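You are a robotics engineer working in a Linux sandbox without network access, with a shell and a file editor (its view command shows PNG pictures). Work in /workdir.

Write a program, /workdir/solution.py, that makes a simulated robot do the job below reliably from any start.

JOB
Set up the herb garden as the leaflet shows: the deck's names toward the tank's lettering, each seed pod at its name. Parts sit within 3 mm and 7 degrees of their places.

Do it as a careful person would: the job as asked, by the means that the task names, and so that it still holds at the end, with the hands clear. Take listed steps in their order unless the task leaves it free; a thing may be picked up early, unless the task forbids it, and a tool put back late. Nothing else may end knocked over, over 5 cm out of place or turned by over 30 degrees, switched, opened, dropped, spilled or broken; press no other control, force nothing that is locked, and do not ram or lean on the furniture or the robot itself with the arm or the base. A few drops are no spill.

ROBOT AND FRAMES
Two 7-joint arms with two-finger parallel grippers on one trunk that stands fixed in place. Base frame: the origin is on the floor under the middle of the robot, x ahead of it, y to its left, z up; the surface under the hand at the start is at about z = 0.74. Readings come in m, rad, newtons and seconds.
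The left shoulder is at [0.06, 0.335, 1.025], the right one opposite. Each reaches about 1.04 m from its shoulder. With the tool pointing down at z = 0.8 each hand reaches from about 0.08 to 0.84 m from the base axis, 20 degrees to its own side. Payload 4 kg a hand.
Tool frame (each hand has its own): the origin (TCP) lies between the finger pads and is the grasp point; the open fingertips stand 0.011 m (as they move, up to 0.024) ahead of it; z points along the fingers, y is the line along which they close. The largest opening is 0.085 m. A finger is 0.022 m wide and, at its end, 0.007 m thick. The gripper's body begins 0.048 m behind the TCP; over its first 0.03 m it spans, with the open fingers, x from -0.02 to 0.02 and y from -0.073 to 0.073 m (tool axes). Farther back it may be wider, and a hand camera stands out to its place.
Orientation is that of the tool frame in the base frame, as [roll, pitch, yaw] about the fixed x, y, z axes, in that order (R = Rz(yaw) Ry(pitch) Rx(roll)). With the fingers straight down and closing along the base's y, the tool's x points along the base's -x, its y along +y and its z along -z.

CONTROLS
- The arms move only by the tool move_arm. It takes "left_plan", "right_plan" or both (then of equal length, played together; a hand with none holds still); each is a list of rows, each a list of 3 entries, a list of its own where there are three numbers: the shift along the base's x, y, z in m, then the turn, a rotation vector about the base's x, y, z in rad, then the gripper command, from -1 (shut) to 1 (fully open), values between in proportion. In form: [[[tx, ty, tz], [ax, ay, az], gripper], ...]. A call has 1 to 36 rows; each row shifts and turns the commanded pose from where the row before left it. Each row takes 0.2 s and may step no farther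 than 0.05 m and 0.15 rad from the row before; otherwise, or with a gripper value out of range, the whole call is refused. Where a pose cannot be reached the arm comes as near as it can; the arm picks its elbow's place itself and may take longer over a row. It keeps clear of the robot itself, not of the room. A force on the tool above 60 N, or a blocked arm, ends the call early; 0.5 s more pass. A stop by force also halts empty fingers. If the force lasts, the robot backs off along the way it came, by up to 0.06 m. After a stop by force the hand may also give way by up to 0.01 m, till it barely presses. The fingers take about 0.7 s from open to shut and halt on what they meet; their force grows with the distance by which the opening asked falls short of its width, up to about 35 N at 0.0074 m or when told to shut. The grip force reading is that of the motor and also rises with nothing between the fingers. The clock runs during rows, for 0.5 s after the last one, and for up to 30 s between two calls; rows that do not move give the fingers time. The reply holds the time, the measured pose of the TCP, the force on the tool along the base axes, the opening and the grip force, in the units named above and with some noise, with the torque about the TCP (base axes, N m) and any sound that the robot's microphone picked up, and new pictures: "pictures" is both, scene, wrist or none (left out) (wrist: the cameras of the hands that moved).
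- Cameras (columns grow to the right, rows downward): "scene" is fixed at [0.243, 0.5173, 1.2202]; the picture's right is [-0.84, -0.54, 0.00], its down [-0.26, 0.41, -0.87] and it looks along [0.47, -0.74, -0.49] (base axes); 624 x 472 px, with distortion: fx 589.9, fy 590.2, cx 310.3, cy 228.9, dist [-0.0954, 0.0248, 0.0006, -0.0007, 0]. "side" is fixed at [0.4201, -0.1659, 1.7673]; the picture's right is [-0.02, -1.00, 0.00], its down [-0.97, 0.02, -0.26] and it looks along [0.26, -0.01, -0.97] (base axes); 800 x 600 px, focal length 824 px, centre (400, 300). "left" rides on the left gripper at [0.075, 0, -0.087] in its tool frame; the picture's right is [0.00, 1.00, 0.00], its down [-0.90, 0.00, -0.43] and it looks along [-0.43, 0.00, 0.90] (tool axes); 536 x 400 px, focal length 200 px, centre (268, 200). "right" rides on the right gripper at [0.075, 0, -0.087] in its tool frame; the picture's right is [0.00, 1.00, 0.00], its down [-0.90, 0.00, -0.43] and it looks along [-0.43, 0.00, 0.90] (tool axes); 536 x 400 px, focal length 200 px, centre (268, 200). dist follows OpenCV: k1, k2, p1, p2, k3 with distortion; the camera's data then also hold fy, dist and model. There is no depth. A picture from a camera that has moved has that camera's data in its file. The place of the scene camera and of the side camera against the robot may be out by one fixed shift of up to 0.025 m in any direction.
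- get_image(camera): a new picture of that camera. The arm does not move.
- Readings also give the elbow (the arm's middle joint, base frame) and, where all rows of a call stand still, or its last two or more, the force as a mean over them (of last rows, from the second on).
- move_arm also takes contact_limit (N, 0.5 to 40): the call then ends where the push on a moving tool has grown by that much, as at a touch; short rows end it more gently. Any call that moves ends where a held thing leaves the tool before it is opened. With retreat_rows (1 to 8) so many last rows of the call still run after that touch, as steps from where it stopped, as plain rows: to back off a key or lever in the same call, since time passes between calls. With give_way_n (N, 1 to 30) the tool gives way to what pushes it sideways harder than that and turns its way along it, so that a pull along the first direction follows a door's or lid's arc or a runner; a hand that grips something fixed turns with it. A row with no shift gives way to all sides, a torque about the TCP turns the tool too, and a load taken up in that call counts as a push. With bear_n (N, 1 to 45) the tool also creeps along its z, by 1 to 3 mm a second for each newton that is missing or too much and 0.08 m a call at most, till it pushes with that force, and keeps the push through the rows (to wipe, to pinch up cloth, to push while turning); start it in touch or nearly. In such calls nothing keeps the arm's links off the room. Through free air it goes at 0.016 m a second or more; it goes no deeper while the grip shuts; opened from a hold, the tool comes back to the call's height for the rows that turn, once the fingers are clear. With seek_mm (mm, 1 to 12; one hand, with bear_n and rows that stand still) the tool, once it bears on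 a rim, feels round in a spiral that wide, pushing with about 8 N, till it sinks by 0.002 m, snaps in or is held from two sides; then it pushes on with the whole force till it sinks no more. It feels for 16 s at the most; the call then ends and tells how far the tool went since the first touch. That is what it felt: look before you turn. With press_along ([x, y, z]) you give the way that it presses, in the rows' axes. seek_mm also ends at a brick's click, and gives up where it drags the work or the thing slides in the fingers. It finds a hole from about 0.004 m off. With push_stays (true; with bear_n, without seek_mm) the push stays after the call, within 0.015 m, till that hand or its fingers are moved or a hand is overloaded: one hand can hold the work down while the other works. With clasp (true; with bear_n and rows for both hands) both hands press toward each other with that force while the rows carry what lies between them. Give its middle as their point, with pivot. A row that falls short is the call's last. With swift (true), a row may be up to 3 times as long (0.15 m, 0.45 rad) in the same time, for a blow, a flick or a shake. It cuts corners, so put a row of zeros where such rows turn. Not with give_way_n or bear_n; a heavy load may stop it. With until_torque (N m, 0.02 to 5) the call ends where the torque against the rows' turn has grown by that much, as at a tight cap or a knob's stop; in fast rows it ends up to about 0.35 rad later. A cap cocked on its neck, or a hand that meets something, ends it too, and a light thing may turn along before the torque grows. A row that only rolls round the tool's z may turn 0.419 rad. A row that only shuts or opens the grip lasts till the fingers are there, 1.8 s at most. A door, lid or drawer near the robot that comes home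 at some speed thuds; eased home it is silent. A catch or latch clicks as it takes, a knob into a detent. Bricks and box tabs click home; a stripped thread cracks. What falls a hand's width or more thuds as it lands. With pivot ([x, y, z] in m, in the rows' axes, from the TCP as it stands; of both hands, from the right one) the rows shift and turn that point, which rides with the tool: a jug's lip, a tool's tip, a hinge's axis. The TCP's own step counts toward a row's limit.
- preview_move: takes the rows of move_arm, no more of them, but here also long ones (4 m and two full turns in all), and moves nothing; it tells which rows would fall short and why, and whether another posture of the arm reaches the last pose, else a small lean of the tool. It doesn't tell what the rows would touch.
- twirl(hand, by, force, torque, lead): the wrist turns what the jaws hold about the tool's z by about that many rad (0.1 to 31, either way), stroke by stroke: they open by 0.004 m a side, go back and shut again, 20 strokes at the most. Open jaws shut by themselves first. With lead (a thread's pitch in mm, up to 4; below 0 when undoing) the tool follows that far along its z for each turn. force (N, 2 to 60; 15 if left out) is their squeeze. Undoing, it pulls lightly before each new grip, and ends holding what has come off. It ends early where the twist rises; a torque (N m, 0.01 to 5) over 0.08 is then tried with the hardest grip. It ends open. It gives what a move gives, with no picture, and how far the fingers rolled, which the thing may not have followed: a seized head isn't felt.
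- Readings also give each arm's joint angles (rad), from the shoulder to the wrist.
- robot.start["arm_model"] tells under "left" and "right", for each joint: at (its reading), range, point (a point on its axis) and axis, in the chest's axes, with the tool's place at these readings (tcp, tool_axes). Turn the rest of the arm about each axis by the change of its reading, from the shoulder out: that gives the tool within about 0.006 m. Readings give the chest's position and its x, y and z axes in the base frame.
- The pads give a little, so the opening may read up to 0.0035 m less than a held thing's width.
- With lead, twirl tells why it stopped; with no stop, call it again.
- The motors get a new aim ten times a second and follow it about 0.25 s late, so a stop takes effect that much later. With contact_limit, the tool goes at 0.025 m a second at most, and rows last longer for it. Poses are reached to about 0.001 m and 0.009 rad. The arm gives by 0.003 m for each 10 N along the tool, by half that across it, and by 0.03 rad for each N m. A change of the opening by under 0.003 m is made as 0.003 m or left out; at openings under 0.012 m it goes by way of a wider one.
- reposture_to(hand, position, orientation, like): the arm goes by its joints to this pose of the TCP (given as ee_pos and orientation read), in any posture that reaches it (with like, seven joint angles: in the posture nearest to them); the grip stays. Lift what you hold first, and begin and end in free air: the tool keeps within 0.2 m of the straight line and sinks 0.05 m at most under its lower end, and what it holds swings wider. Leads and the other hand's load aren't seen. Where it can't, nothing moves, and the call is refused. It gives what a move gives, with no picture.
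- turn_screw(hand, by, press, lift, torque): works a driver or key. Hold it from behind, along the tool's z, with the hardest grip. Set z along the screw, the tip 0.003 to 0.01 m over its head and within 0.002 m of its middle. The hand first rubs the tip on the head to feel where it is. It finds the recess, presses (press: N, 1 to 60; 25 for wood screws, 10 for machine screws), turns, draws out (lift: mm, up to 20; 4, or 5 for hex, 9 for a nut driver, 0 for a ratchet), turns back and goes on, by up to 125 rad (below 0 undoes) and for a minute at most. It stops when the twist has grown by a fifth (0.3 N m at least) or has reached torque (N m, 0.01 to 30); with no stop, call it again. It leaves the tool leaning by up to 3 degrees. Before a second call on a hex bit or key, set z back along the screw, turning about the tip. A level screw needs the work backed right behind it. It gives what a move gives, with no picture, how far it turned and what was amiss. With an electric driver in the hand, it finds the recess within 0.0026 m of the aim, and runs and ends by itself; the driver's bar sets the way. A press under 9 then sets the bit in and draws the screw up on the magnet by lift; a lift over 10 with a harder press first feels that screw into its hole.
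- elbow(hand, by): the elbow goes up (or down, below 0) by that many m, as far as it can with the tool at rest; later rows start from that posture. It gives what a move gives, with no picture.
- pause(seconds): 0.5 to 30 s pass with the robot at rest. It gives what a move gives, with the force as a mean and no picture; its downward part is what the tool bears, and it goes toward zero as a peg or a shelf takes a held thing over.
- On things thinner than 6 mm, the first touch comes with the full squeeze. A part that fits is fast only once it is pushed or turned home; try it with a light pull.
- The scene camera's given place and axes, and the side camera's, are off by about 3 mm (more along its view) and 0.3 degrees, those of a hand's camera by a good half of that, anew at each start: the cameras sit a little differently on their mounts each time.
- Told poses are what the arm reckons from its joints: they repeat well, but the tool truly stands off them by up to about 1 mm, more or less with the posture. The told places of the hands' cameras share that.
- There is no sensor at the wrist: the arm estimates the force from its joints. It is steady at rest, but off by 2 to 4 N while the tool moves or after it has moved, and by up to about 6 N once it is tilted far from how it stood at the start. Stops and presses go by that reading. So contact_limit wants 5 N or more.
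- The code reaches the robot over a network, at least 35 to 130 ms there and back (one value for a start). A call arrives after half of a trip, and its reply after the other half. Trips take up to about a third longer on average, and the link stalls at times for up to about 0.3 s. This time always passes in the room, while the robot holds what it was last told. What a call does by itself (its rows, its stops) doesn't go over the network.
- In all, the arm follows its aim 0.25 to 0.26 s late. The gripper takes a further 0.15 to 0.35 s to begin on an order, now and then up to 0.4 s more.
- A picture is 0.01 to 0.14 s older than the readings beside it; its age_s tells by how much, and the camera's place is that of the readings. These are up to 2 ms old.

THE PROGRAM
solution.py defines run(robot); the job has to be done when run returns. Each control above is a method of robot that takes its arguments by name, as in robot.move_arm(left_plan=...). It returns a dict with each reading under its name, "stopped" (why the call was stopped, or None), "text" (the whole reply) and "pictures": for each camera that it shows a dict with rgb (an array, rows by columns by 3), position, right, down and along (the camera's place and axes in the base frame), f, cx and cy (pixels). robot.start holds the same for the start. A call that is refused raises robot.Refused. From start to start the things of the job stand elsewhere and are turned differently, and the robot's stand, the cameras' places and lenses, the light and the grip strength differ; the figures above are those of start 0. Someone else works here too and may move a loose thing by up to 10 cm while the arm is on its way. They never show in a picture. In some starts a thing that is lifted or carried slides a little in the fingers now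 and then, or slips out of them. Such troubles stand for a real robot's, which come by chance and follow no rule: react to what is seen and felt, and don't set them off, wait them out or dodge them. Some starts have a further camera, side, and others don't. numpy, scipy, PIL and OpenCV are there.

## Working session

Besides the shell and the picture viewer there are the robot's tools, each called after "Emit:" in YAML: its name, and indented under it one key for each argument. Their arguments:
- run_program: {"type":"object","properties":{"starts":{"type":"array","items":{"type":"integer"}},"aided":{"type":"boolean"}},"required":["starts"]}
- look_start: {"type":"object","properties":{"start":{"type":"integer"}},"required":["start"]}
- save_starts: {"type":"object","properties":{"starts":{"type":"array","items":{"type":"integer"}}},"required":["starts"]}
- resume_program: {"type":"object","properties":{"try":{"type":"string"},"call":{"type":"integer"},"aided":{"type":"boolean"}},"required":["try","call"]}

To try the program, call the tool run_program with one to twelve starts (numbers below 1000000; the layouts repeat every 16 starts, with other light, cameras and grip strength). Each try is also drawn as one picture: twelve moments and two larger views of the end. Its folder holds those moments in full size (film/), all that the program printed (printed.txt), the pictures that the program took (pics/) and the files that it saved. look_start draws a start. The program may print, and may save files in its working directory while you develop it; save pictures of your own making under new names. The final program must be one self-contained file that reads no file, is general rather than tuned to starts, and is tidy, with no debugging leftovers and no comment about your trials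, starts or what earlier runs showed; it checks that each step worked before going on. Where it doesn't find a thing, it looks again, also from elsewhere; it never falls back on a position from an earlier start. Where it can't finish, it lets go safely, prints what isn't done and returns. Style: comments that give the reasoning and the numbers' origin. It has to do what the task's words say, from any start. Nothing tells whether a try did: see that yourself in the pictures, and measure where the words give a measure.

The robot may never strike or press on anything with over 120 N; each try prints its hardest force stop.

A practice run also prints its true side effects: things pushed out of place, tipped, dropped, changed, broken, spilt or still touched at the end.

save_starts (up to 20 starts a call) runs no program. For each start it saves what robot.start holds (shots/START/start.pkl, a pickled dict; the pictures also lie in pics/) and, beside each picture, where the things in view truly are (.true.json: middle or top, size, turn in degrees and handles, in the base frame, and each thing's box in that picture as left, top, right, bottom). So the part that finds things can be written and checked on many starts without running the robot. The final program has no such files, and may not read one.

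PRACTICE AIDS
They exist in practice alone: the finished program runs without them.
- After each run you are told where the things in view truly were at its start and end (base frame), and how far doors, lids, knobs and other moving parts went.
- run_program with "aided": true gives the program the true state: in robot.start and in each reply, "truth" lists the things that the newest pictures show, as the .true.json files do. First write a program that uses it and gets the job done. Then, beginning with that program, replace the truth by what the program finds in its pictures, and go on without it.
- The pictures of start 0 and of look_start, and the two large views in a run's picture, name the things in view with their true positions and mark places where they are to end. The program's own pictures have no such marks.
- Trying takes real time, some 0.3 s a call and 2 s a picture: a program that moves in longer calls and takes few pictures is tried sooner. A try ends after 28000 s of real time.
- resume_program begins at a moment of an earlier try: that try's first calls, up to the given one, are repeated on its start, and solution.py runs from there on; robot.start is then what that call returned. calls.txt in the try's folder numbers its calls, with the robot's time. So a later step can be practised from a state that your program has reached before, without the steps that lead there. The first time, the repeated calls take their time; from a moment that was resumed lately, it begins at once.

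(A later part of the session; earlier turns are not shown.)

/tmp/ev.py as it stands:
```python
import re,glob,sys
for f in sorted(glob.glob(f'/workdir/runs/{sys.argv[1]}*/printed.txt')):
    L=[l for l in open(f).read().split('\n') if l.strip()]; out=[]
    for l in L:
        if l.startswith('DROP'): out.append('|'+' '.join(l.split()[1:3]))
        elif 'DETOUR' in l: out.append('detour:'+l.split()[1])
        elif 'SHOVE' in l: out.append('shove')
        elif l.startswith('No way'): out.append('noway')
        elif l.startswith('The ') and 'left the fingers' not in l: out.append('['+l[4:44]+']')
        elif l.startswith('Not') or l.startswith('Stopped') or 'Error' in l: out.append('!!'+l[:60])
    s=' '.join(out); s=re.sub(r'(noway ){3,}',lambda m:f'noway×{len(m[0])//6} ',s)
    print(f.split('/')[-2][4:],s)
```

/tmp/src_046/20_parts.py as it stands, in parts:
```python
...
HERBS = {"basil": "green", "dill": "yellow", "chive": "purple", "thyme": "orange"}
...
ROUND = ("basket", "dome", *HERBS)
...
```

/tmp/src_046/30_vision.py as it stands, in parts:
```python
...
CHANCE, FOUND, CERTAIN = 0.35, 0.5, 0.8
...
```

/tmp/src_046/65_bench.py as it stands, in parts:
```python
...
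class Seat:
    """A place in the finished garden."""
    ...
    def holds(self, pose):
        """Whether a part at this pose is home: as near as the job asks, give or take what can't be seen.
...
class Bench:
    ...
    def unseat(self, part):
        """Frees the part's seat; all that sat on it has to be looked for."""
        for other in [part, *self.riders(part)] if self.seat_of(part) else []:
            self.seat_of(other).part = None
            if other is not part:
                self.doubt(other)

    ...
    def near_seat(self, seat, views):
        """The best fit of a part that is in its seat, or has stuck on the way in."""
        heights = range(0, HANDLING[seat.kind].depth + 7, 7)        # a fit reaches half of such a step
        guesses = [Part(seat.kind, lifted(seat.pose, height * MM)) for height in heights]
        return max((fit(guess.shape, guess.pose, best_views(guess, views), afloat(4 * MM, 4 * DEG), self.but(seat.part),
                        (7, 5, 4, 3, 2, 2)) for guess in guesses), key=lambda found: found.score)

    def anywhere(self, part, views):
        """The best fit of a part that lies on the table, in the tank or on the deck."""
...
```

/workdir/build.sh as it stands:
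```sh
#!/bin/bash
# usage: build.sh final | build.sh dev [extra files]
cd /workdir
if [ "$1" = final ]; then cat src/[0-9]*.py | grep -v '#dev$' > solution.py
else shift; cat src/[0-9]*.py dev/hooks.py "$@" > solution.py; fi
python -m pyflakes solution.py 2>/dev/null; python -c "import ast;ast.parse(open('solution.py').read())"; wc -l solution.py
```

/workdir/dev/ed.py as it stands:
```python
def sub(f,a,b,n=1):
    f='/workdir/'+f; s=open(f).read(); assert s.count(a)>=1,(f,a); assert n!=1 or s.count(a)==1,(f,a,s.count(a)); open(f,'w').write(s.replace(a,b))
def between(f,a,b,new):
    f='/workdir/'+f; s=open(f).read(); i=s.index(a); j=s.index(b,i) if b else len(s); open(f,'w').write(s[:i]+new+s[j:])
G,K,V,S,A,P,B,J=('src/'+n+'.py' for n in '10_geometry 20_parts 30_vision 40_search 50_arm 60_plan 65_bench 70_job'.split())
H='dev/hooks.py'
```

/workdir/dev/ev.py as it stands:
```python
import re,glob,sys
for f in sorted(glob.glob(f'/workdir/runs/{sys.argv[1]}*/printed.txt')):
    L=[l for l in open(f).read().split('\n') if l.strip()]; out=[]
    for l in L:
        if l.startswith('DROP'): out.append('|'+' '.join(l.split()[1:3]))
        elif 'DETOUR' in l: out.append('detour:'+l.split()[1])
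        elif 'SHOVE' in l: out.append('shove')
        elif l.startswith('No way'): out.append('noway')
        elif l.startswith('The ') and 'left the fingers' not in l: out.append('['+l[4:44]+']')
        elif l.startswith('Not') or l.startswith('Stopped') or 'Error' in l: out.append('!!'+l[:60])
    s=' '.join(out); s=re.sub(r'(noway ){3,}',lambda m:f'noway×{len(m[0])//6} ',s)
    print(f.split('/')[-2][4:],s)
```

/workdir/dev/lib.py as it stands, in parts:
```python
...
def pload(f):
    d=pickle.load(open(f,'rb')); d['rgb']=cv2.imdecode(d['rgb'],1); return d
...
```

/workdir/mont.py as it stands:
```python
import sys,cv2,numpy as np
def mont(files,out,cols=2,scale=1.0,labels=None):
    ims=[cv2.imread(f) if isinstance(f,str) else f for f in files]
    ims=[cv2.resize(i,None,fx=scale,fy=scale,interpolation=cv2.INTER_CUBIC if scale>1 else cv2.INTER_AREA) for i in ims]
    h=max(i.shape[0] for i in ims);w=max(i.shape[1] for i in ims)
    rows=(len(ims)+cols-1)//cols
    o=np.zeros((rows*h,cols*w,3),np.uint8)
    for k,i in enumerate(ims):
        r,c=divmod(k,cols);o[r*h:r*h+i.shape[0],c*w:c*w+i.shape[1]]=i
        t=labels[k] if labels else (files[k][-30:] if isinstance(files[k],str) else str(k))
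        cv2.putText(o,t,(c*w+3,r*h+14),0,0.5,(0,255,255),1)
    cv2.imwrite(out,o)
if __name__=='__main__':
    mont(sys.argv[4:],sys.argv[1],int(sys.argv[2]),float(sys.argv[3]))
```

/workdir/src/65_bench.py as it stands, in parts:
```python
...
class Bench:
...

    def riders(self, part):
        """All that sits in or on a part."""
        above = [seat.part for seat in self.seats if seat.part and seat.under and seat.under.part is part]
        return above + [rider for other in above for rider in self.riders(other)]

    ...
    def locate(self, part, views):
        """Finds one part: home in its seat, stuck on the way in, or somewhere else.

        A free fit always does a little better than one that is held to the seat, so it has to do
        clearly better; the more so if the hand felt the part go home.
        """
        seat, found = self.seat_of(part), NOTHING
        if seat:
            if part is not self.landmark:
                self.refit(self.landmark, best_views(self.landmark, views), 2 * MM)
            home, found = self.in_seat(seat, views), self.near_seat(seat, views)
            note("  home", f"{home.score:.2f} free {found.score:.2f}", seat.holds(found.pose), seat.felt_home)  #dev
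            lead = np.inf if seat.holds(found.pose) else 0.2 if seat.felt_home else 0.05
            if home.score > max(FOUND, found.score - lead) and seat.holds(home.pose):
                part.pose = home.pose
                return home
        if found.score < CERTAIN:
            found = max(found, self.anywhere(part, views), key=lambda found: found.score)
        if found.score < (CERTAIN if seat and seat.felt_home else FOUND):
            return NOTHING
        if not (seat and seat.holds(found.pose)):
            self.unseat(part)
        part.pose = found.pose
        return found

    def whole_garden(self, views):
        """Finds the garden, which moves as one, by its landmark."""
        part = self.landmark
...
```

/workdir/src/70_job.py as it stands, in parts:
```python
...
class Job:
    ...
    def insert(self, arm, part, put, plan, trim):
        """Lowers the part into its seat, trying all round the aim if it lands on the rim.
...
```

View /tmp/m.png

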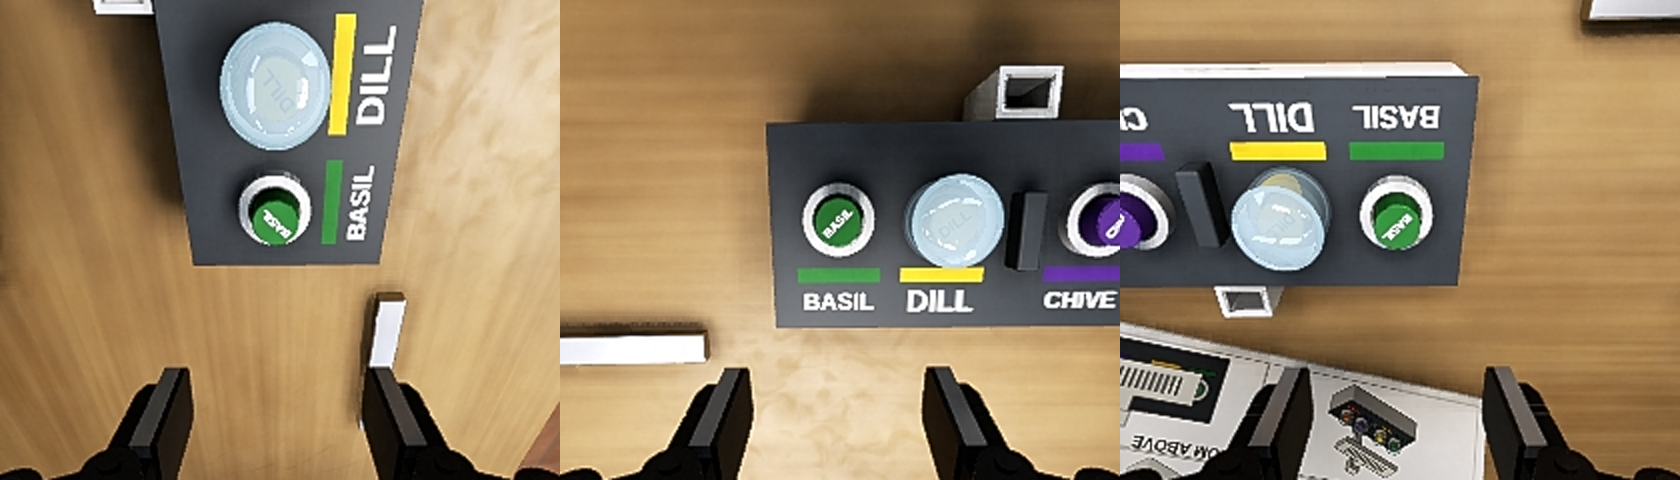

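```bash
cd /workdir && python3 - <<'E'
import sys; sys.path.insert(0,'dev')
from ed import *
sub(B,'''        if found.score < CERTAIN:
            found = max(found, self.anywhere(part, views), key=lambda found: found.score)
''','''        if found.score < CERTAIN:
            fallen_in = [self.near_seat(Seat(part.kind, other.under, other.offset, part), views)
                         for other in self.vacancies(part)]
            found = max(found, self.anywhere(part, views), *fallen_in, key=lambda found: found.score)
''')
sub(B,'''            self.unseat(part)
        part.pose = found.pose
''','''            self.unseat(part)
            for other in self.vacancies(part):
                if other.kind == part.kind and other.holds(found.pose):
                    other.part, other.felt_home = part, False
        part.pose = found.pose
''')
sub(B,'''    def riders(self, part):''','''    def vacancies(self, part):
        """The empty seats in the deck's row that a part could fall into; a pod fits any herb's."""
        kinds = HERBS if part.kind in HERBS else {part.kind} & set(ROUND)
        return [seat for seat in self.seats if seat.kind in kinds and not seat.part and seat.under.part in self.parts]

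    def riders(self, part):''')
sub(B,'''"""Finds one part: home in its seat, stuck on the way in, or somewhere else.''','''"""Finds one part: home in its seat, stuck on the way in, fallen into another, or somewhere else.''')
E
./build.sh dev dev/fly.py; cat dev/hooks.py | head -90
```

```text
1969 solution.py


# ======== development hooks (not part of the final program)
import pickle, time as _time
np.set_printoptions(precision=1, suppress=True, linewidth=200)
DEV = dict(n=0, truth=None)
import re
def note(*a): print(re.sub(r'stopped in row (\d+) \(\w+ hand\): the force on the tool changed by as much as was asked; the commanded pose now lies on the row.s line, as far along as the tool got',r'TOUCH\1',' '.join(map(str,a))))
def desc(T):
    e=Rotation.from_matrix(T[:3,:3]).as_euler('xyz')/DEG
    return f"[{T[0,3]*1000:.1f} {T[1,3]*1000:.1f} {T[2,3]*1000:.1f} | {e[0]:.1f} {e[1]:.1f} {e[2]:.1f}]"
def dpose(a,b,short=False):
    return f"{(b[:3,3]-a[:3,3])*1000}{rotation_between(a,b)/DEG}".replace('  ',' ')
def tdesc(arm,T): return f"az {azimuth_of(T)/DEG%360:.0f} lean {np.arcsin(T[2,0])/DEG:.0f} tw {arm.twist(T)/DEG:.0f} st {arm.stretch(T):.3f}"
def sounds(arm): return [l for l in arm.reply['text'].split('\n') if 'sound' in l]
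def tkind(t):
    n=t['name'].split(); return n[0] if n[1]=='pod' else 'hood' if n[1]=='lamp' else n[1]
def vs(part,tool=None):
    T=[t for t in DEV['truth'] or [] if tkind(t)==part.kind]
    if not T: return desc(part.pose)
    c=part.shape.corners; mid=apply(part.pose,(c.min(0)+c.max(0))/2)
    t=min(T,key=lambda t:np.linalg.norm(mid-t['centre']))
    tilt=np.degrees(np.arccos(np.clip(part.pose[2,2],-1,1))); e=mid-t['centre']
    if tool is not None and (np.linalg.norm(e)>2.6*MM or abs(t['tilt']-tilt)>2.5 and abs(180-t['tilt']-tilt)>2.5):
        return f"SLIDE tool {-tool[:3,:3].T@e*1000} tilt {tilt:.1f}/{t['tilt']}"
    return f"<{e*1000} yaw {heading(part.pose[:3,0])/DEG:.1f}/{t['yaw']:.0f} tilt {tilt:.1f}/{t['tilt']} z {t['foot_top_z'][0]}>".replace('  ',' ')
_read=Arm.read
def _read2(self,reply):
    _read(self,reply)
    DEV['time']=reply['time_s']
    if reply.get('truth'): DEV['truth']=reply['truth']
    if reply.get('stopped') or 'short' in reply['text'] or sounds(self): note('   !',self.name,reply['time_s'],reply.get('stopped'),[l for l in reply['text'].split('\n') if 'short' in l or 'sound' in l])
Arm.read=_read2
_look=Arm.look
def _look2(self):
    v=_look(self); v.n=DEV['n']; pic=self.reply['pictures'][self.name]; job=DEV.get('job')
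    d=dict(pic); d['rgb']=cv2.imencode('.png',pic['rgb'])[1]
    d.update(tool=self.pose,gap=self.gap,hand=self.name,truth=self.reply.get('truth'),tag='',mount=self.mount,gains=self.gains,held=self.held_gap,time=self.reply['time_s'],
             parts=[(p.kind,p.pose) for p in job.bench.parts],lost=[(p.kind,p.pose) for p in job.bench.lost],seats=[(s.kind,s.part.pose if s.part else None) for s in job.bench.seats])
    pickle.dump(d,open(f"v{DEV['n']:03d}.pkl",'wb')); print(f"  (v{DEV['n']:03d})",end=''); DEV['n']+=1
    return v
Arm.look=_look2
_init=Job.__init__
def _init2(self,robot):
    for h in ('left','right'):
        if h not in robot.start['pictures']: robot.start['pictures'][h]=robot.get_image(camera=h)['pictures'][h]
    _init(self,robot); DEV['job']=self
Job.__init__=_init2
_run=run
def run(robot):
    try: _run(robot)
    except Exception:
        import traceback; print('Error',traceback.format_exc())
    finally: print('\n'*2400)
```

Emit:
run_program:
  starts: [617,618,619,620,621,622]
  aided: true

```text
start 617: the program ran to its end; ended at 1311 s after 600 calls; force stops 0; side effects: none; picture: runs/048_start617/film.png
truly, at the start (base frame, m): garden tank middle [0.698, -0.134, 0.77], turned -90.0 degrees; water pump middle [0.535, 0.083, 0.763], turned -103.0 degrees; planting deck middle [0.532, -0.142, 0.754], turned -80.0 degrees; grow basket middle [0.659, 0.062, 0.759], turned -100.0 degrees; basil pod middle [0.452, -0.396, 0.764], turned -75.0 degrees; grow dome middle [0.603, -0.34, 0.758], turned -117.0 degrees; grow basket middle [0.667, 0.138, 0.759], turned -91.0 degrees; dill pod middle [0.526, -0.347, 0.764], turned -83.0 degrees; grow dome middle [0.62, -0.441, 0.758], turned -81.0 degrees; grow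 basket middle [0.718, 0.046, 0.759], turned -88.0 degrees; chive pod middle [0.448, -0.342, 0.764], turned -77.0 degrees; grow dome middle [0.72, -0.323, 0.758], turned -108.0 degrees; grow basket middle [0.779, 0.095, 0.759], turned -119.0 degrees; thyme pod middle [0.526, -0.449, 0.764], turned -89.0 degrees; grow dome middle [0.697, -0.44, 0.758], turned -73.0 degrees; lamp post middle [0.599, 0.142, 0.747], turned 1.0 degrees
truly, at the end (base frame, m): garden tank middle [0.698, -0.134, 0.77], turned -90.0 degrees; water pump middle [0.685, -0.134, 0.767], turned -90.0 degrees; planting deck middle [0.685, -0.134, 0.807], turned -90.0 degrees; grow basket middle [0.691, -0.232, 0.795], turned -84.0 degrees; basil pod middle [0.69, -0.035, 0.804], turned -44.0 degrees; grow dome middle [0.603, -0.34, 0.758], turned -117.0 degrees; grow basket middle [0.691, -0.095, 0.795], turned -61.0 degrees; dill pod middle [0.691, -0.095, 0.804], turned -50.0 degrees; grow dome middle [0.62, -0.441, 0.758], turned -81.0 degrees; grow basket middle [0.691, -0.173, 0.795], turned -101.0 degrees; chive pod middle [0.691, -0.174, 0.804], turned -154.0 degrees; grow dome middle [0.694, -0.063, 0.831], turned 4.0 degrees; grow basket middle [0.69, -0.035, 0.795], turned -149.0 degrees; thyme pod middle [0.69, -0.231, 0.804], turned -57.0 degrees; grow dome middle [0.697, -0.44, 0.758], turned -73.0 degrees; lamp post middle [0.599, 0.142, 0.747], turned 1.0 degrees
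<[ 0.9 1.3 -5.4] yaw 13.0/4 tilt 90.0/67 z 0.803>
Not in place: dome, dome, dome, dome, post, hood

start 618: the program ran to its end; ended at 1191 s after 722 calls; force stops 0; side effects: none; picture: runs/048_start618/film.png
truly, at the start (base frame, m): garden tank middle [0.71, -0.156, 0.77], turned -96.0 degrees; water pump middle [0.507, 0.02, 0.763], turned -71.0 degrees; planting deck middle [0.503, -0.168, 0.754], turned -90.0 degrees; grow basket middle [0.636, 0.035, 0.759], turned -104.0 degrees; basil pod middle [0.534, -0.485, 0.764], turned -92.0 degrees; grow dome middle [0.605, -0.364, 0.758], turned -87.0 degrees; grow basket middle [0.639, 0.114, 0.759], turned -76.0 degrees; dill pod middle [0.588, -0.275, 0.764], turned -103.0 degrees; grow dome middle [0.592, -0.447, 0.758], turned -90.0 degrees; grow basket middle [0.768, 0.03, 0.759], turned -82.0 degrees; chive pod middle [0.54, -0.441, 0.764], turned -86.0 degrees; grow dome middle [0.768, -0.357, 0.758], turned -83.0 degrees; grow basket middle [0.7, 0.108, 0.759], turned -86.0 degrees; thyme pod middle [0.516, -0.351, 0.764], turned -68.0 degrees; grow dome middle [0.701, -0.427, 0.758], turned -66.0 degrees; lamp post middle [0.56, 0.139, 0.747], turned -2.0 degrees
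truly, at the end (base frame, m): garden tank middle [0.71, -0.156, 0.77], turned -96.0 degrees; water pump middle [0.697, -0.155, 0.767], turned -95.0 degrees; planting deck middle [0.697, -0.155, 0.807], turned -96.0 degrees; grow basket middle [0.707, -0.116, 0.795], turned -4.0 degrees; basil pod middle [0.713, -0.059, 0.804], turned -37.0 degrees; grow dome middle [0.7, -0.195, 0.822], turned -63.0 degrees; grow basket middle [0.713, -0.058, 0.795], turned -85.0 degrees; dill pod middle [0.707, -0.115, 0.804], turned 163.0 degrees; grow dome middle [0.694, -0.252, 0.822], turned -65.0 degrees; grow basket middle [0.7, -0.196, 0.795], turned -111.0 degrees; chive pod middle [0.7, -0.196, 0.804], turned -64.0 degrees; grow dome middle [0.713, -0.059, 0.822], turned -42.0 degrees; grow basket middle [0.694, -0.252, 0.795], turned 36.0 degrees; thyme pod middle [0.693, -0.252, 0.804], turned -62.0 degrees; grow dome middle [0.707, -0.116, 0.822], turned -42.0 degrees; lamp post middle [0.765, -0.161, 0.845], turned -96.0 degrees
ue True
 search hood m0.92 n515 seated [763.8 -161.8 901.0 | 2.4 -0.2 -95.3]
The garden is set up.

start 619: the program ran to its end; ended at 1347 s after 865 calls; force stops 0; side effects: none; picture: runs/048_start619/film.png
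truly, at the start (base frame, m): garden tank middle [0.703, -0.171, 0.77], turned -97.0 degrees; water pump middle [0.505, 0.101, 0.763], turned -75.0 degrees; planting deck middle [0.505, -0.149, 0.754], turned -101.0 degrees; grow basket middle [0.673, 0.026, 0.759], turned -80.0 degrees; basil pod middle [0.527, -0.443, 0.764], turned -80.0 degrees; grow dome middle [0.613, -0.362, 0.758], turned -92.0 degrees; grow basket middle [0.652, 0.119, 0.759], turned -107.0 degrees; dill pod middle [0.562, -0.323, 0.764], turned -89.0 degrees; grow dome middle [0.621, -0.442, 0.758], turned -81.0 degrees; grow basket middle [0.785, 0.027, 0.759], turned -94.0 degrees; chive pod middle [0.492, -0.329, 0.764], turned -80.0 degrees; grow dome middle [0.73, -0.36, 0.758], turned -111.0 degrees; grow basket middle [0.756, 0.162, 0.759], turned -77.0 degrees; thyme pod middle [0.479, -0.4, 0.764], turned -108.0 degrees; grow dome middle [0.738, -0.474, 0.758], turned -122.0 degrees; lamp post middle [0.559, 0.099, 0.747], turned 6.0 degrees
truly, at the end (base frame, m): garden tank middle [0.701, -0.175, 0.77], turned -97.0 degrees; water pump middle [0.689, -0.174, 0.767], turned 83.0 degrees; planting deck middle [0.688, -0.173, 0.807], turned -97.0 degrees; grow basket middle [0.683, -0.272, 0.795], turned -56.0 degrees; basil pod middle [0.706, -0.078, 0.804], turned -41.0 degrees; grow dome middle [0.683, -0.272, 0.822], turned -84.0 degrees; grow basket middle [0.69, -0.215, 0.795], turned -97.0 degrees; dill pod middle [0.699, -0.135, 0.804], turned -68.0 degrees; grow dome middle [0.691, -0.215, 0.822], turned -57.0 degrees; grow basket middle [0.699, -0.134, 0.795], turned -51.0 degrees; chive pod middle [0.691, -0.215, 0.804], turned 13.0 degrees; grow dome middle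 [0.699, -0.134, 0.822], turned -103.0 degrees; grow basket middle [0.706, -0.078, 0.795], turned -98.0 degrees; thyme pod middle [0.683, -0.273, 0.804], turned -79.0 degrees; grow dome middle [0.706, -0.078, 0.822], turned -81.0 degrees; lamp post middle [0.756, -0.182, 0.845], turned -97.0 degrees
ue True
 search hood m0.89 n499 seated [757.0 -182.4 901.0 | 2.1 -0.3 -96.8]
The garden is set up.

start 620: the program ran to its end; ended at 1172 s after 719 calls; force stops 0; side effects: none; picture: runs/048_start620/film.png
truly, at the start (base frame, m): garden tank middle [0.695, -0.145, 0.77], turned -107.0 degrees; water pump middle [0.51, 0.09, 0.763], turned -71.0 degrees; planting deck middle [0.496, -0.14, 0.754], turned -88.0 degrees; grow basket middle [0.664, 0.04, 0.759], turned -90.0 degrees; basil pod middle [0.492, -0.387, 0.764], turned -91.0 degrees; grow dome middle [0.618, -0.337, 0.758], turned -107.0 degrees; grow basket middle [0.671, 0.156, 0.759], turned -104.0 degrees; dill pod middle [0.559, -0.341, 0.764], turned -102.0 degrees; grow dome middle [0.607, -0.408, 0.758], turned -85.0 degrees; grow basket middle [0.734, 0.04, 0.759], turned -95.0 degrees; chive pod middle [0.455, -0.348, 0.764], turned -93.0 degrees; grow dome middle [0.763, -0.342, 0.758], turned -84.0 degrees; grow basket middle [0.764, 0.101, 0.759], turned -120.0 degrees; thyme pod middle [0.539, -0.414, 0.764], turned -103.0 degrees; grow dome middle [0.689, -0.4, 0.758], turned -110.0 degrees; lamp post middle [0.603, 0.148, 0.747], turned -9.0 degrees
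truly, at the end (base frame, m): garden tank middle [0.695, -0.145, 0.77], turned -107.0 degrees; water pump middle [0.683, -0.141, 0.767], turned -107.0 degrees; planting deck middle [0.683, -0.141, 0.807], turned -107.0 degrees; grow basket middle [0.677, -0.181, 0.795], turned -108.0 degrees; basil pod middle [0.717, -0.051, 0.804], turned -133.0 degrees; grow dome middle [0.66, -0.237, 0.822], turned 127.0 degrees; grow basket middle [0.7, -0.104, 0.795], turned -91.0 degrees; dill pod middle [0.7, -0.105, 0.804], turned -73.0 degrees; grow dome middle [0.677, -0.181, 0.822], turned -87.0 degrees; grow basket middle [0.66, -0.236, 0.795], turned -48.0 degrees; chive pod middle [0.676, -0.182, 0.804], turned -82.0 degrees; grow dome middle [0.717, -0.051, 0.822], turned -72.0 degrees; grow basket middle [0.717, -0.05, 0.795], turned -137.0 degrees; thyme pod middle [0.66, -0.236, 0.804], turned -72.0 degrees; grow dome middle [0.701, -0.105, 0.822], turned -81.0 degrees; lamp post middle [0.747, -0.161, 0.845], turned 73.0 degrees
e True
 search hood m0.93 n505 seated [746.7 -160.9 901.0 | 2.2 -0.1 -107.2]
The garden is set up.

start 621: the program ran to its end; ended at 1333 s after 790 calls; force stops 0; side effects: none; picture: runs/048_start621/film.png
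truly, at the start (base frame, m): garden tank middle [0.671, -0.148, 0.77], turned -95.0 degrees; water pump middle [0.515, 0.029, 0.763], turned -71.0 degrees; planting deck middle [0.515, -0.171, 0.754], turned -90.0 degrees; grow basket middle [0.636, 0.03, 0.759], turned -89.0 degrees; basil pod middle [0.49, -0.393, 0.764], turned -111.0 degrees; grow dome middle [0.618, -0.362, 0.758], turned -117.0 degrees; grow basket middle [0.668, 0.117, 0.759], turned -75.0 degrees; dill pod middle [0.529, -0.344, 0.764], turned -104.0 degrees; grow dome middle [0.559, -0.466, 0.758], turned -82.0 degrees; grow basket middle [0.749, 0.034, 0.759], turned -83.0 degrees; chive pod middle [0.485, -0.335, 0.764], turned -93.0 degrees; grow dome middle [0.795, -0.36, 0.758], turned -61.0 degrees; grow basket middle [0.85, 0.117, 0.759], turned -65.0 degrees; thyme pod middle [0.555, -0.403, 0.764], turned -65.0 degrees; grow dome middle [0.707, -0.345, 0.758], turned -103.0 degrees; lamp post middle [0.58, 0.149, 0.747], turned 13.0 degrees
truly, at the end (base frame, m): garden tank middle [0.671, -0.148, 0.77], turned -95.0 degrees; water pump middle [0.659, -0.147, 0.767], turned -95.0 degrees; planting deck middle [0.659, -0.147, 0.807], turned -95.0 degrees; grow basket middle [0.656, -0.245, 0.795], turned -110.0 degrees; basil pod middle [0.673, -0.051, 0.804], turned -85.0 degrees; grow dome middle [0.662, -0.186, 0.822], turned -106.0 degrees; grow basket middle [0.662, -0.186, 0.795], turned -66.0 degrees; dill pod middle [0.669, -0.108, 0.804], turned -53.0 degrees; grow dome middle [0.657, -0.245, 0.822], turned -57.0 degrees; grow basket middle [0.669, -0.108, 0.795], turned -114.0 degrees; chive pod middle [0.661, -0.186, 0.804], turned -144.0 degrees; grow dome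 middle [0.673, -0.051, 0.822], turned -18.0 degrees; grow basket middle [0.673, -0.05, 0.795], turned -116.0 degrees; thyme pod middle [0.657, -0.244, 0.804], turned -53.0 degrees; grow dome middle [0.669, -0.108, 0.822], turned -79.0 degrees; lamp post middle [0.726, -0.153, 0.845], turned -95.0 degrees
ue True
 search hood m0.95 n509 seated [725.6 -152.7 901.0 | 2.0 -0.1 -95.2]
The garden is set up.

start 622: the program ran to its end; ended at 2518 s after 826 calls; force stops 0; side effects: none; picture: runs/048_start622/film.png
truly, at the start (base frame, m): garden tank middle [0.717, -0.129, 0.77], turned -80.0 degrees; water pump middle [0.529, 0.023, 0.763], turned -56.0 degrees; planting deck middle [0.542, -0.167, 0.754], turned -93.0 degrees; grow basket middle [0.604, 0.054, 0.759], turned -81.0 degrees; basil pod middle [0.458, -0.387, 0.764], turned -62.0 degrees; grow dome middle [0.615, -0.35, 0.758], turned -83.0 degrees; grow basket middle [0.598, 0.131, 0.759], turned -96.0 degrees; dill pod middle [0.441, -0.269, 0.764], turned -105.0 degrees; grow dome middle [0.597, -0.461, 0.758], turned -78.0 degrees; grow basket middle [0.667, 0.088, 0.759], turned -69.0 degrees; chive pod middle [0.519, -0.34, 0.764], turned -96.0 degrees; grow dome middle [0.723, -0.34, 0.758], turned -79.0 degrees; grow basket middle [0.754, 0.151, 0.759], turned -86.0 degrees; thyme pod middle [0.53, -0.42, 0.764], turned -91.0 degrees; grow dome middle [0.673, -0.459, 0.758], turned -92.0 degrees; lamp post middle [0.528, 0.147, 0.747], turned 15.0 degrees
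truly, at the end (base frame, m): garden tank middle [0.717, -0.129, 0.77], turned -80.0 degrees; water pump middle [0.571, -0.139, 0.77], turned -18.0 degrees; planting deck middle [0.542, -0.168, 0.754], turned -93.0 degrees; grow basket middle [0.604, 0.054, 0.759], turned -81.0 degrees; basil pod middle [0.458, -0.387, 0.764], turned -62.0 degrees; grow dome middle [0.615, -0.35, 0.758], turned -83.0 degrees; grow basket middle [0.598, 0.131, 0.759], turned -96.0 degrees; dill pod middle [0.441, -0.269, 0.764], turned -105.0 degrees; grow dome middle [0.597, -0.461, 0.758], turned -78.0 degrees; grow basket middle [0.667, 0.088, 0.759], turned -69.0 degrees; chive pod middle [0.519, -0.34, 0.764], turned -96.0 degrees; grow dome middle [0.723, -0.34, 0.758], turned -79.0 degrees; grow basket middle [0.754, 0.151, 0.759], turned -86.0 degrees; thyme pod middle [0.53, -0.42, 0.764], turned -91.0 degrees; grow dome middle [0.673, -0.459, 0.758], turned -92.0 degrees; lamp post middle [0.528, 0.147, 0.747], turned 15.0 degrees
eck, basket, basket, basket, basket, basil, dill, chive, thyme, dome, dome, dome, dome, post, hood
```

```bash
cd /workdir && python3 dev/ev.py 048; grep -v '^$\|^ down [1-9]\|TOUCH' runs/048_start617/printed.txt | awk '/DROP dome/{f=1} f' | head -24 | cut -c1-200; echo; grep -v '^$\|^ down [1-9]\|TOUCH' runs/048_start622/printed.txt | awk '/DROP/{f=1} f' | head -30 | cut -c1-200
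cat > /tmp/d3.py <<'E'
import sys; sys.path.insert(0,'/workdir/dev')
from lib import *
rows=[]
for a in sys.argv[1:]:
    run,*ks=a.split(':')
    rows.append(np.hstack([cv2.resize(pload(glob.glob(f'/workdir/runs/*{run}/v{int(k):03d}.pkl')[-1] if '_' not in run else f'/workdir/runs/{run}/v{int(k):03d}.pkl')['rgb'][30:270,130:410,::-1],None,fx=2,fy=2,interpolation=cv2.INTER_CUBIC) for k in ks]))
cv2.imwrite('/tmp/m.png',np.vstack(rows))
E
```

```text
start617 |pump travel |basket descent |chive travel |dome travel [dome: things aren't where they were.] [dome: things aren't where they were.] [dome: things aren't where they were.] [dome: it isn't between the fingers.] [dome: things aren't where they were.] [dome: it isn't between the fingers.] [dome: things aren't where they were.] [dome: it isn't between the fingers.] [dome: it isn't between the fingers.] !!Not in place: dome, dome, dome, dome, post, hood
start618 |basket travel |basket travel detour:basket detour:basket |dill travel [dome: it isn't between the fingers.] |post travel |hood travel [garden is set up.]
start619 |pump travel detour:pump [pump: the garden isn't where it was.] [pump: it doesn't go in.] |deck descent |basket descent |dill travel |chive travel |post travel [garden is set up.]
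start620 |deck travel |basket travel |basil travel |thyme descent |dome travel detour:dome |post travel [garden is set up.]
start621 |pump descent detour:pump detour:pump [pump: it isn't between the fingers.] detour:pump |deck descent |chive travel detour:chive |thyme descent [garden is set up.]
start622 |pump travel noway×10 !!Not found: pump !!Not in place: pump, deck, basket, basket, basket, basket, ba
DROP dome travel 14 17
The dome: it left the fingers.
 SETBACK <[116.8 17.9  0.1] yaw -75.0/-117 tilt 0.0/0 z 0.74>
  (v077)  (v078)  (v079) refit deck m0.95 n240 [ 0. 0. -0.][-0. 0. -0.] <[-0.8 0.2 0.5] yaw -89.6/-90 tilt 0.0/0 z 0.793>
 search deck m0.95 n240 seated <[-0.8 0.2 0.5] yaw -89.6/-90 tilt 0.0/0 z 0.793>
 refit deck m0.95 n240 [-0. 0. -0.][-0. 0. 0.] <[-0.8 0.2 0.5] yaw -89.6/-90 tilt 0.0/0 z 0.793>
  home 0.17 free 0.35 False False
 search dome m0.00 n0 seated <[-603.  340. -739.9] yaw 0.0/-117 tilt 0.0/0 z 0.74>
  (v080)  (v081)  (v082) refit deck m0.96 n240 [ 0.3 -0.  0. ][0. 0. 0.1] <[-0.5 0.2 0.5] yaw -89.6/-90 tilt 0.0/0 z 0.793>
  home 0.18 free 0.33 False False
 search dome m0.00 n0 seated <[-603.  340. -739.9] yaw 0.0/-117 tilt 0.0/0 z 0.74>
  (v083)  (v084)  (v085)  (v086)  (v087)  (v088)  (v089)  (v090) refit deck m0.97 n261 [0.4 0.1 0. ][ 0.  0. -0.2] <[-0.1 0.3 0.5] yaw -89.8/-90 tilt 0.0/0 z 0.793>
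  home 0.24 free 0.40 False False
 search dome m0.57 n85  <[ 0.4 2.8 -5.4] yaw 13.3/4 tilt 90.0/67 z 0.803>
== dome  right cost 7.9 az 103 lean 45 tw 66 st 0.693 -> az 135 lean -45 tw 94 st 0.658 770.1
  (v091) refit dome m0.37 n120 [ 0.  0.6 -0. ][-0. -0. -2.8] <[-0.4 3.2 -5.4] yaw 75.1/4 tilt 90.0/67 z 0.803>
 DOUBT dome m0.35 n121 <[ 0.4 2.8 -5.4] yaw 70.8/4 tilt 90.0/67 z 0.803>
The dome: things aren't where they were.
 SETBACK <[ 0.4 2.8 -5.4] yaw 70.8/4 tilt 90.0/67 z 0.803>
  (v092)  (v093)  (v094) refit deck m0.97 n237 [ 0. 0. -0.][ 0. -0. -0.] <[-0.8 0.3 0.5] yaw -89.6/-90 tilt 0.0/0 z 0.793>
 search deck m0.97 n237 seated <[-0.8 0.3 0.5] yaw -89.6/-90 tilt 0.0/0 z 0.793>
 search dome m0.52 n91  <[ 0.4 1.7 -5.4] yaw 11.1/4 tilt 90.0/67 z 0.803>
== dome  right cost 8.1 az 101 lean 52 tw 64 st 0.687 -> az 166 lean -38 tw 125 st 0.564 822.2
  (v095) refit dome m0.45 n104 [-0.2 1.2 0. ][-0. -0. -1.4] <[-0.2 2.8 -5.4] yaw -69.2/4 tilt 90.0/67 z 0.803>

DROP pump travel 3 7
The pump: it left the fingers.
 SETBACK <[-40.6 162.7 -7.5] yaw -55.4/-18 tilt 0.0/124 z 0.744>
  (v016)  (v017)  (v018) refit tank m0.90 n206 [-0.  0.1 -0. ][-0. 0. -0.] <[ 0.5 0.1 -0. ] yaw -79.5/-80 tilt 0.0/0 z 0.74>
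 search tank m0.90 n206 seated <[ 0.5 0.1 -0. ] yaw -79.5/-80 tilt 0.0/0 z 0.74>
 refit tank m0.90 n207 [-0. 0. -0.][-0. 0. -0.] <[ 0.5 0.1 -0. ] yaw -79.5/-80 tilt 0.0/0 z 0.74>
  home 0.14 free 0.22 False False
 search pump m0.00 n0 seated <[-571.  139. -747.5] yaw 0.0/-18 tilt 0.0/124 z 0.744>
  (v019)  (v020)  (v021) refit tank m0.93 n212 [-0.1 0.1 -0. ][-0.  0. -0.1] <[ 0.4 0.2 -0. ] yaw -79.5/-80 tilt 0.0/0 z 0.74>
  home 0.12 free 0.29 False False
 search pump m0.00 n0 seated <[-571.  139. -747.5] yaw 0.0/-18 tilt 0.0/124 z 0.744>
  (v022)  (v023)  (v024)  (v025)  (v026)  (v027)  (v028)  (v029) refit tank m0.77 n195 [-1.4 -1.6 0. ][-0. -0. -0.3] <[-1. -1.5 -0. ] yaw -79.9/-80 tilt 0.0/0 z 0.74>
  home 0.22 free 0.24 False False
 search pump m0.00 n0 seated <[-571.  139. -747.5] yaw 0.0/-18 tilt 0.0/124 z 0.744>
  (v030)  (v031)  (v032)  (v033)  (v034)  (v035)  (v036)  (v037) refit tank m0.73 n165 [-0.9 0.9 0. ][-0. -0.  0.1] <[-1.9 -0.5 -0. ] yaw -79.8/-80 tilt 0.0/0 z 0.74>
  home 0.21 free 0.18 False False
 search pump m0.00 n0 seated <[-571.  139. -747.5] yaw 0.0/-18 tilt 0.0/124 z 0.744>
No way was found to take the pump to its place.
  (v038)  (v039)  (v040) search pump m0.00 n0  <[-571.  139. -747.5] yaw 0.0/-18 tilt 0.0/124 z 0.744>
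  (v041)  (v042)  (v043) search pump m0.00 n0  <[-571.  139. -747.5] yaw 0.0/-18 tilt 0.0/124 z 0.744>
  (v044)  (v045)  (v046)  (v047)  (v048)  (v049)  (v050)  (v051) search pump m0.00 n0  <[-571.  139. -747.5] yaw 0.0/-18 tilt 0.0/124 z 0.744>
  (v052)  (v053)  (v054)  (v055)  (v056)  (v057)  (v058)  (v059) search pump m0.00 n0  <[-571.  139. -747.5] yaw 0.0/-18 tilt 0.0/124 z 0.744>
No way was found to take the pump to its place.
  (v060)  (v061)  (v062) search pump m0.00 n0  <[-571.  139. -747.5] yaw 0.0/-18 tilt 0.0/124 z 0.744>
  (v063)  (v064)  (v065) search pump m0.00 n0  <[-571.  139. -747.5] yaw 0.0/-18 tilt 0.0/124 z 0.744>
  (v066)  (v067)  (v068)  (v069)  (v070)  (v071)  (v072)  (v073) search pump m0.00 n0  <[-571.  139. -747.5] yaw 0.0/-18 tilt 0.0/124 z 0.744>
  (v074)  (v075)  (v076)  (v077)  (v078)  (v079)  (v080)  (v081) search pump m0.00 n0  <[-571.  139. -747.5] yaw 0.0/-18 tilt 0.0/124 z 0.744>
No way was found to take the pump to its place.
  (v082)  (v083)  (v084) search pump m0.00 n0  <[-571.  139. -747.5] yaw 0.0/-18 tilt 0.0/124 z 0.744>
  (v085)  (v086)  (v087) search pump m0.00 n0  <[-571.  139. -747.5] yaw 0.0/-18 tilt 0.0/124 z 0.744>
```

```bash
cd /workdir && python3 /tmp/d3.py 048_start617:77:78:79 048_start622:16:17:18; grep -v '^$\|^ down [1-9]\|TOUCH' runs/048_start619/printed.txt | awk '/DROP/{f=1} f' | head -50 | cut -c1-200
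```

```text
DROP pump travel 7 10
The pump: it left the fingers.
 SETBACK <[-166.5 209.1  3.5] yaw -74.9/-111 tilt 0.0/90 z 0.744>
  (v016)  (v017)  (v018) refit tank m0.92 n224 [-0. -0. 0.][ 0. -0. 0.] <[ 1.7 -0.4 0. ] yaw -96.9/-97 tilt 0.0/0 z 0.74>
 search tank m0.92 n224 seated <[ 1.7 -0.4 0. ] yaw -96.9/-97 tilt 0.0/0 z 0.74>
 refit tank m0.92 n224 [-0. -0. 0.][ 0. -0. 0.] <[ 1.7 -0.4 0. ] yaw -96.9/-97 tilt 0.0/0 z 0.74>
  home 0.14 free 0.31 False False
 search pump m0.75 n67  <[ 0.9 -0.6 0. ] yaw 68.9/-111 tilt 90.0/90 z 0.744>
== pump DETOUR right cost 4.6 az 159 lean 5 tw 124 st 0.686 -> az 90 lean 5 tw 23 st 0.702 144.9
  (v019) refit pump m1.00 n52 [-0.2 -0.3 -0. ][0. 0. 0.2] <[ 0.7 -0.8 0. ] yaw 69.0/-111 tilt 90.0/90 z 0.744>
  (v020) refit pump m0.96 n43 [0.2 0.2 0. ][ 0.  0. -0.3] <[ 0.9 -0.7 0. ] yaw 68.7/-111 tilt 90.0/90 z 0.744>
 gap 0.04 23.9
  (v021)  (v022)  (v023) search pump m0.93 n66  <[-0.3 0.1 0. ] yaw -0.5/180 tilt 90.0/90 z 0.74>
== pump  right cost 6.7 az 89 lean 52 tw 22 st 0.548 -> az 173 lean -38 tw 143 st 0.473 226.9
  (v024) refit pump m0.96 n70 [ 2.5 -0.1 0. ][-0. -0.  0.5] <[2.3 0. 0. ] yaw -0.1/180 tilt 90.0/90 z 0.74>
  (v025) refit pump m0.65 n70 [-0.5 0.3 0. ][ 0. -0.  0.1] <[1.9 0.3 0. ] yaw -0.0/180 tilt 90.0/90 z 0.74>
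 gap 0.04 24.0
  (v026) held pump m0.16 n44 [-4.3 0.1 -0.9][-0. -1.5 0. ] <[-22.9  2.6  3.3] yaw 82.8/-98 tilt 1.6/18 z 0.821> was SLIDE tool [-19.8   0.4  15.6] tilt 0.3/18
 refit tank m0.88 n178 [ 1.6 -0.2 0. ][0. 0. 0.] <[ 3.3 -0.6 0. ] yaw -96.9/-97 tilt 0.0/0 z 0.74>
  (v027) held pump m0.23 n31 [-3.4 -0. -1.1][ 0. -0.7 -0. ] <[-19.9  2.3 -12.3] yaw 82.9/-97 tilt 0.9/72 z 0.776> was SLIDE tool [-26.5   0.1   1.6] tilt 0.4/72
 refit tank m0.26 n121 [1.2 0.2 0. ][ 0. -0. 0.] <[ 4.5 -0.5 0. ] yaw -96.9/-97 tilt 0.0/0 z 0.74>
The pump: the garden isn't where it was.
 SETBACK <[-21.5  2.5 -15.2] yaw 82.9/-97 tilt 0.4/72 z 0.776>
  (v028)  (v029)  (v030) refit tank m0.36 n5 [-0.5 0.1 -0. ][-0. -0.  0.7] <[ 2.9 -0.4 0. ] yaw -96.2/-97 tilt 0.0/0 z 0.74>
 search tank m0.36 n5 seated <[ 2.9 -0.4 0. ] yaw -96.2/-97 tilt 0.0/0 z 0.74>
 search pump m0.91 n76  <[-0.9 0.1 -0.5] yaw 178.6/179 tilt 0.0/0 z 0.74>
  (v031)  (v032)  (v033) refit tank m0.93 n234 [ 0. -0. 0.][-0. -0. 0.] <[ 1.9 -0.8 0. ] yaw -96.9/-97 tilt 0.0/0 z 0.74>
 search tank m0.93 n234 seated <[ 1.9 -0.8 0. ] yaw -96.9/-97 tilt 0.0/0 z 0.74>
== pump  right cost 1.3 az 89 lean 12 tw 22 st 0.664 -> az 353 lean 12 tw -37 st 0.595 313.3
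  (v034) refit pump m0.79 n76 [ 2.5 -0.1 0. ][ 0. -0. -0.1] <[ 1.6 -0. -0.5] yaw -1.5/179 tilt 0.0/0 z 0.74>
  (v035) refit pump m0.70 n76 [-0.2 -0.3 0. ][ 0. -0. -0.] <[ 1.5 -0.3 -0.5] yaw -1.5/179 tilt 0.0/0 z 0.74>
 gap 0.04 23.8
  (v036) held pump m0.83 n50 [0.3 0.1 0.5][0. 0.8 0. ] <[ 1. -0.7 -0.3] yaw -97.4/83 tilt 1.1/0 z 0.825> was <[ 0.9 -0.6 0.1] yaw -97.4/83 tilt 0.3/0 z 0.825>
 refit tank m0.94 n250 [-0.  0.3 0. ][-0. -0. -0.] <[ 1.9 -0.5 0. ] yaw -97.0/-97 tilt 0.0/0 z 0.74>
  (v037) held pump m0.56 n56 [ 3.2 -0.  1.3][ 0.  0.6 -0. ] <[ 5.5 -0.7 7. ] yaw -97.2/83 tilt 0.7/1 z 0.75> was SLIDE tool [-3.9  0.1  7. ] tilt 0.1/1
 refit tank m0.89 n219 [-0.2 0.  0. ][0. 0. 0.] <[ 1.7 -0.4 0. ] yaw -97.0/-97 tilt 0.0/0 z 0.74>
 down 0 short 0 [-0.7 -0.3 8.8][ 0. -0.2 -0.1] <[ 2.9 0.1 -1.2] yaw -97.0/83 tilt 0.1/1 z 0.744>
The pump: it doesn't go in.
 SETBACK <[ 3.4 3.7 14.6] yaw -97.2/83 tilt 0.1/0 z 0.744>
  (v038)  (v039)  (v040) refit tank m0.59 n26 [-0.5 0.3 -0. ][0. 0. 0.1] <[3.3 3.8 0. ] yaw -96.9/-97 tilt 0.0/0 z 0.74>
 search tank m0.59 n26 seated <[3.3 3.8 0. ] yaw -96.9/-97 tilt 0.0/0 z 0.74>
 search pump m0.87 n75  <[-0.2 -0.2 -0.5] yaw 178.4/179 tilt 0.0/0 z 0.74>
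== pump  right cost 1.2 az 88 lean 12 tw 22 st 0.661 -> az 353 lean 12 tw -37 st 0.594 499.2
  (v041) refit pump m0.77 n75 [ 2.2 0.5 -0. ][ 0. -0.  0.5] <[ 2.  0.3 -0.5] yaw -1.1/179 tilt 0.0/0 z 0.74>
  (v042) refit pump m0.67 n76 [-0. -0.6 0. ][ 0. -0.  0.4] <[ 2. -0.3 -0.5] yaw -0.7/179 tilt 0.0/0 z 0.74>
 gap 0.04 23.0
  (v043) held pump m0.81 n50 [0.2 0.1 0.1][0. 0.6 0. ] <[ 1.4 -0.7 -0.2] yaw -96.5/84 tilt 0.7/0 z 0.824> was <[ 1.4 -0.6 -0.1] yaw -96.5/84 tilt 0.1/0 z 0.824>
 refit tank m0.91 n253 [-0.7 -4.4 0. ][ 0. -0.  0.1] <[ 2.5 -0.5 0. ] yaw -96.8/-97 tilt 0.0/0 z 0.74>
  (v044) held pump m0.57 n51 [0.1 0. 0. ][ 0.  0.1 -0. ] <[ 1.5 -0.8 -0.1] yaw -96.6/83 tilt 0.4/0 z 0.759> was <[ 1.5 -0.8 -0.1] yaw -96.6/83 tilt 0.3/0 z 0.759>
 refit tank m0.93 n225 [-0.1 -0.2 0. ][0. 0. 0.1] <[ 2.4 -0.7 0. ] yaw -96.7/-97 tilt 0.0/0 z 0.74>
```

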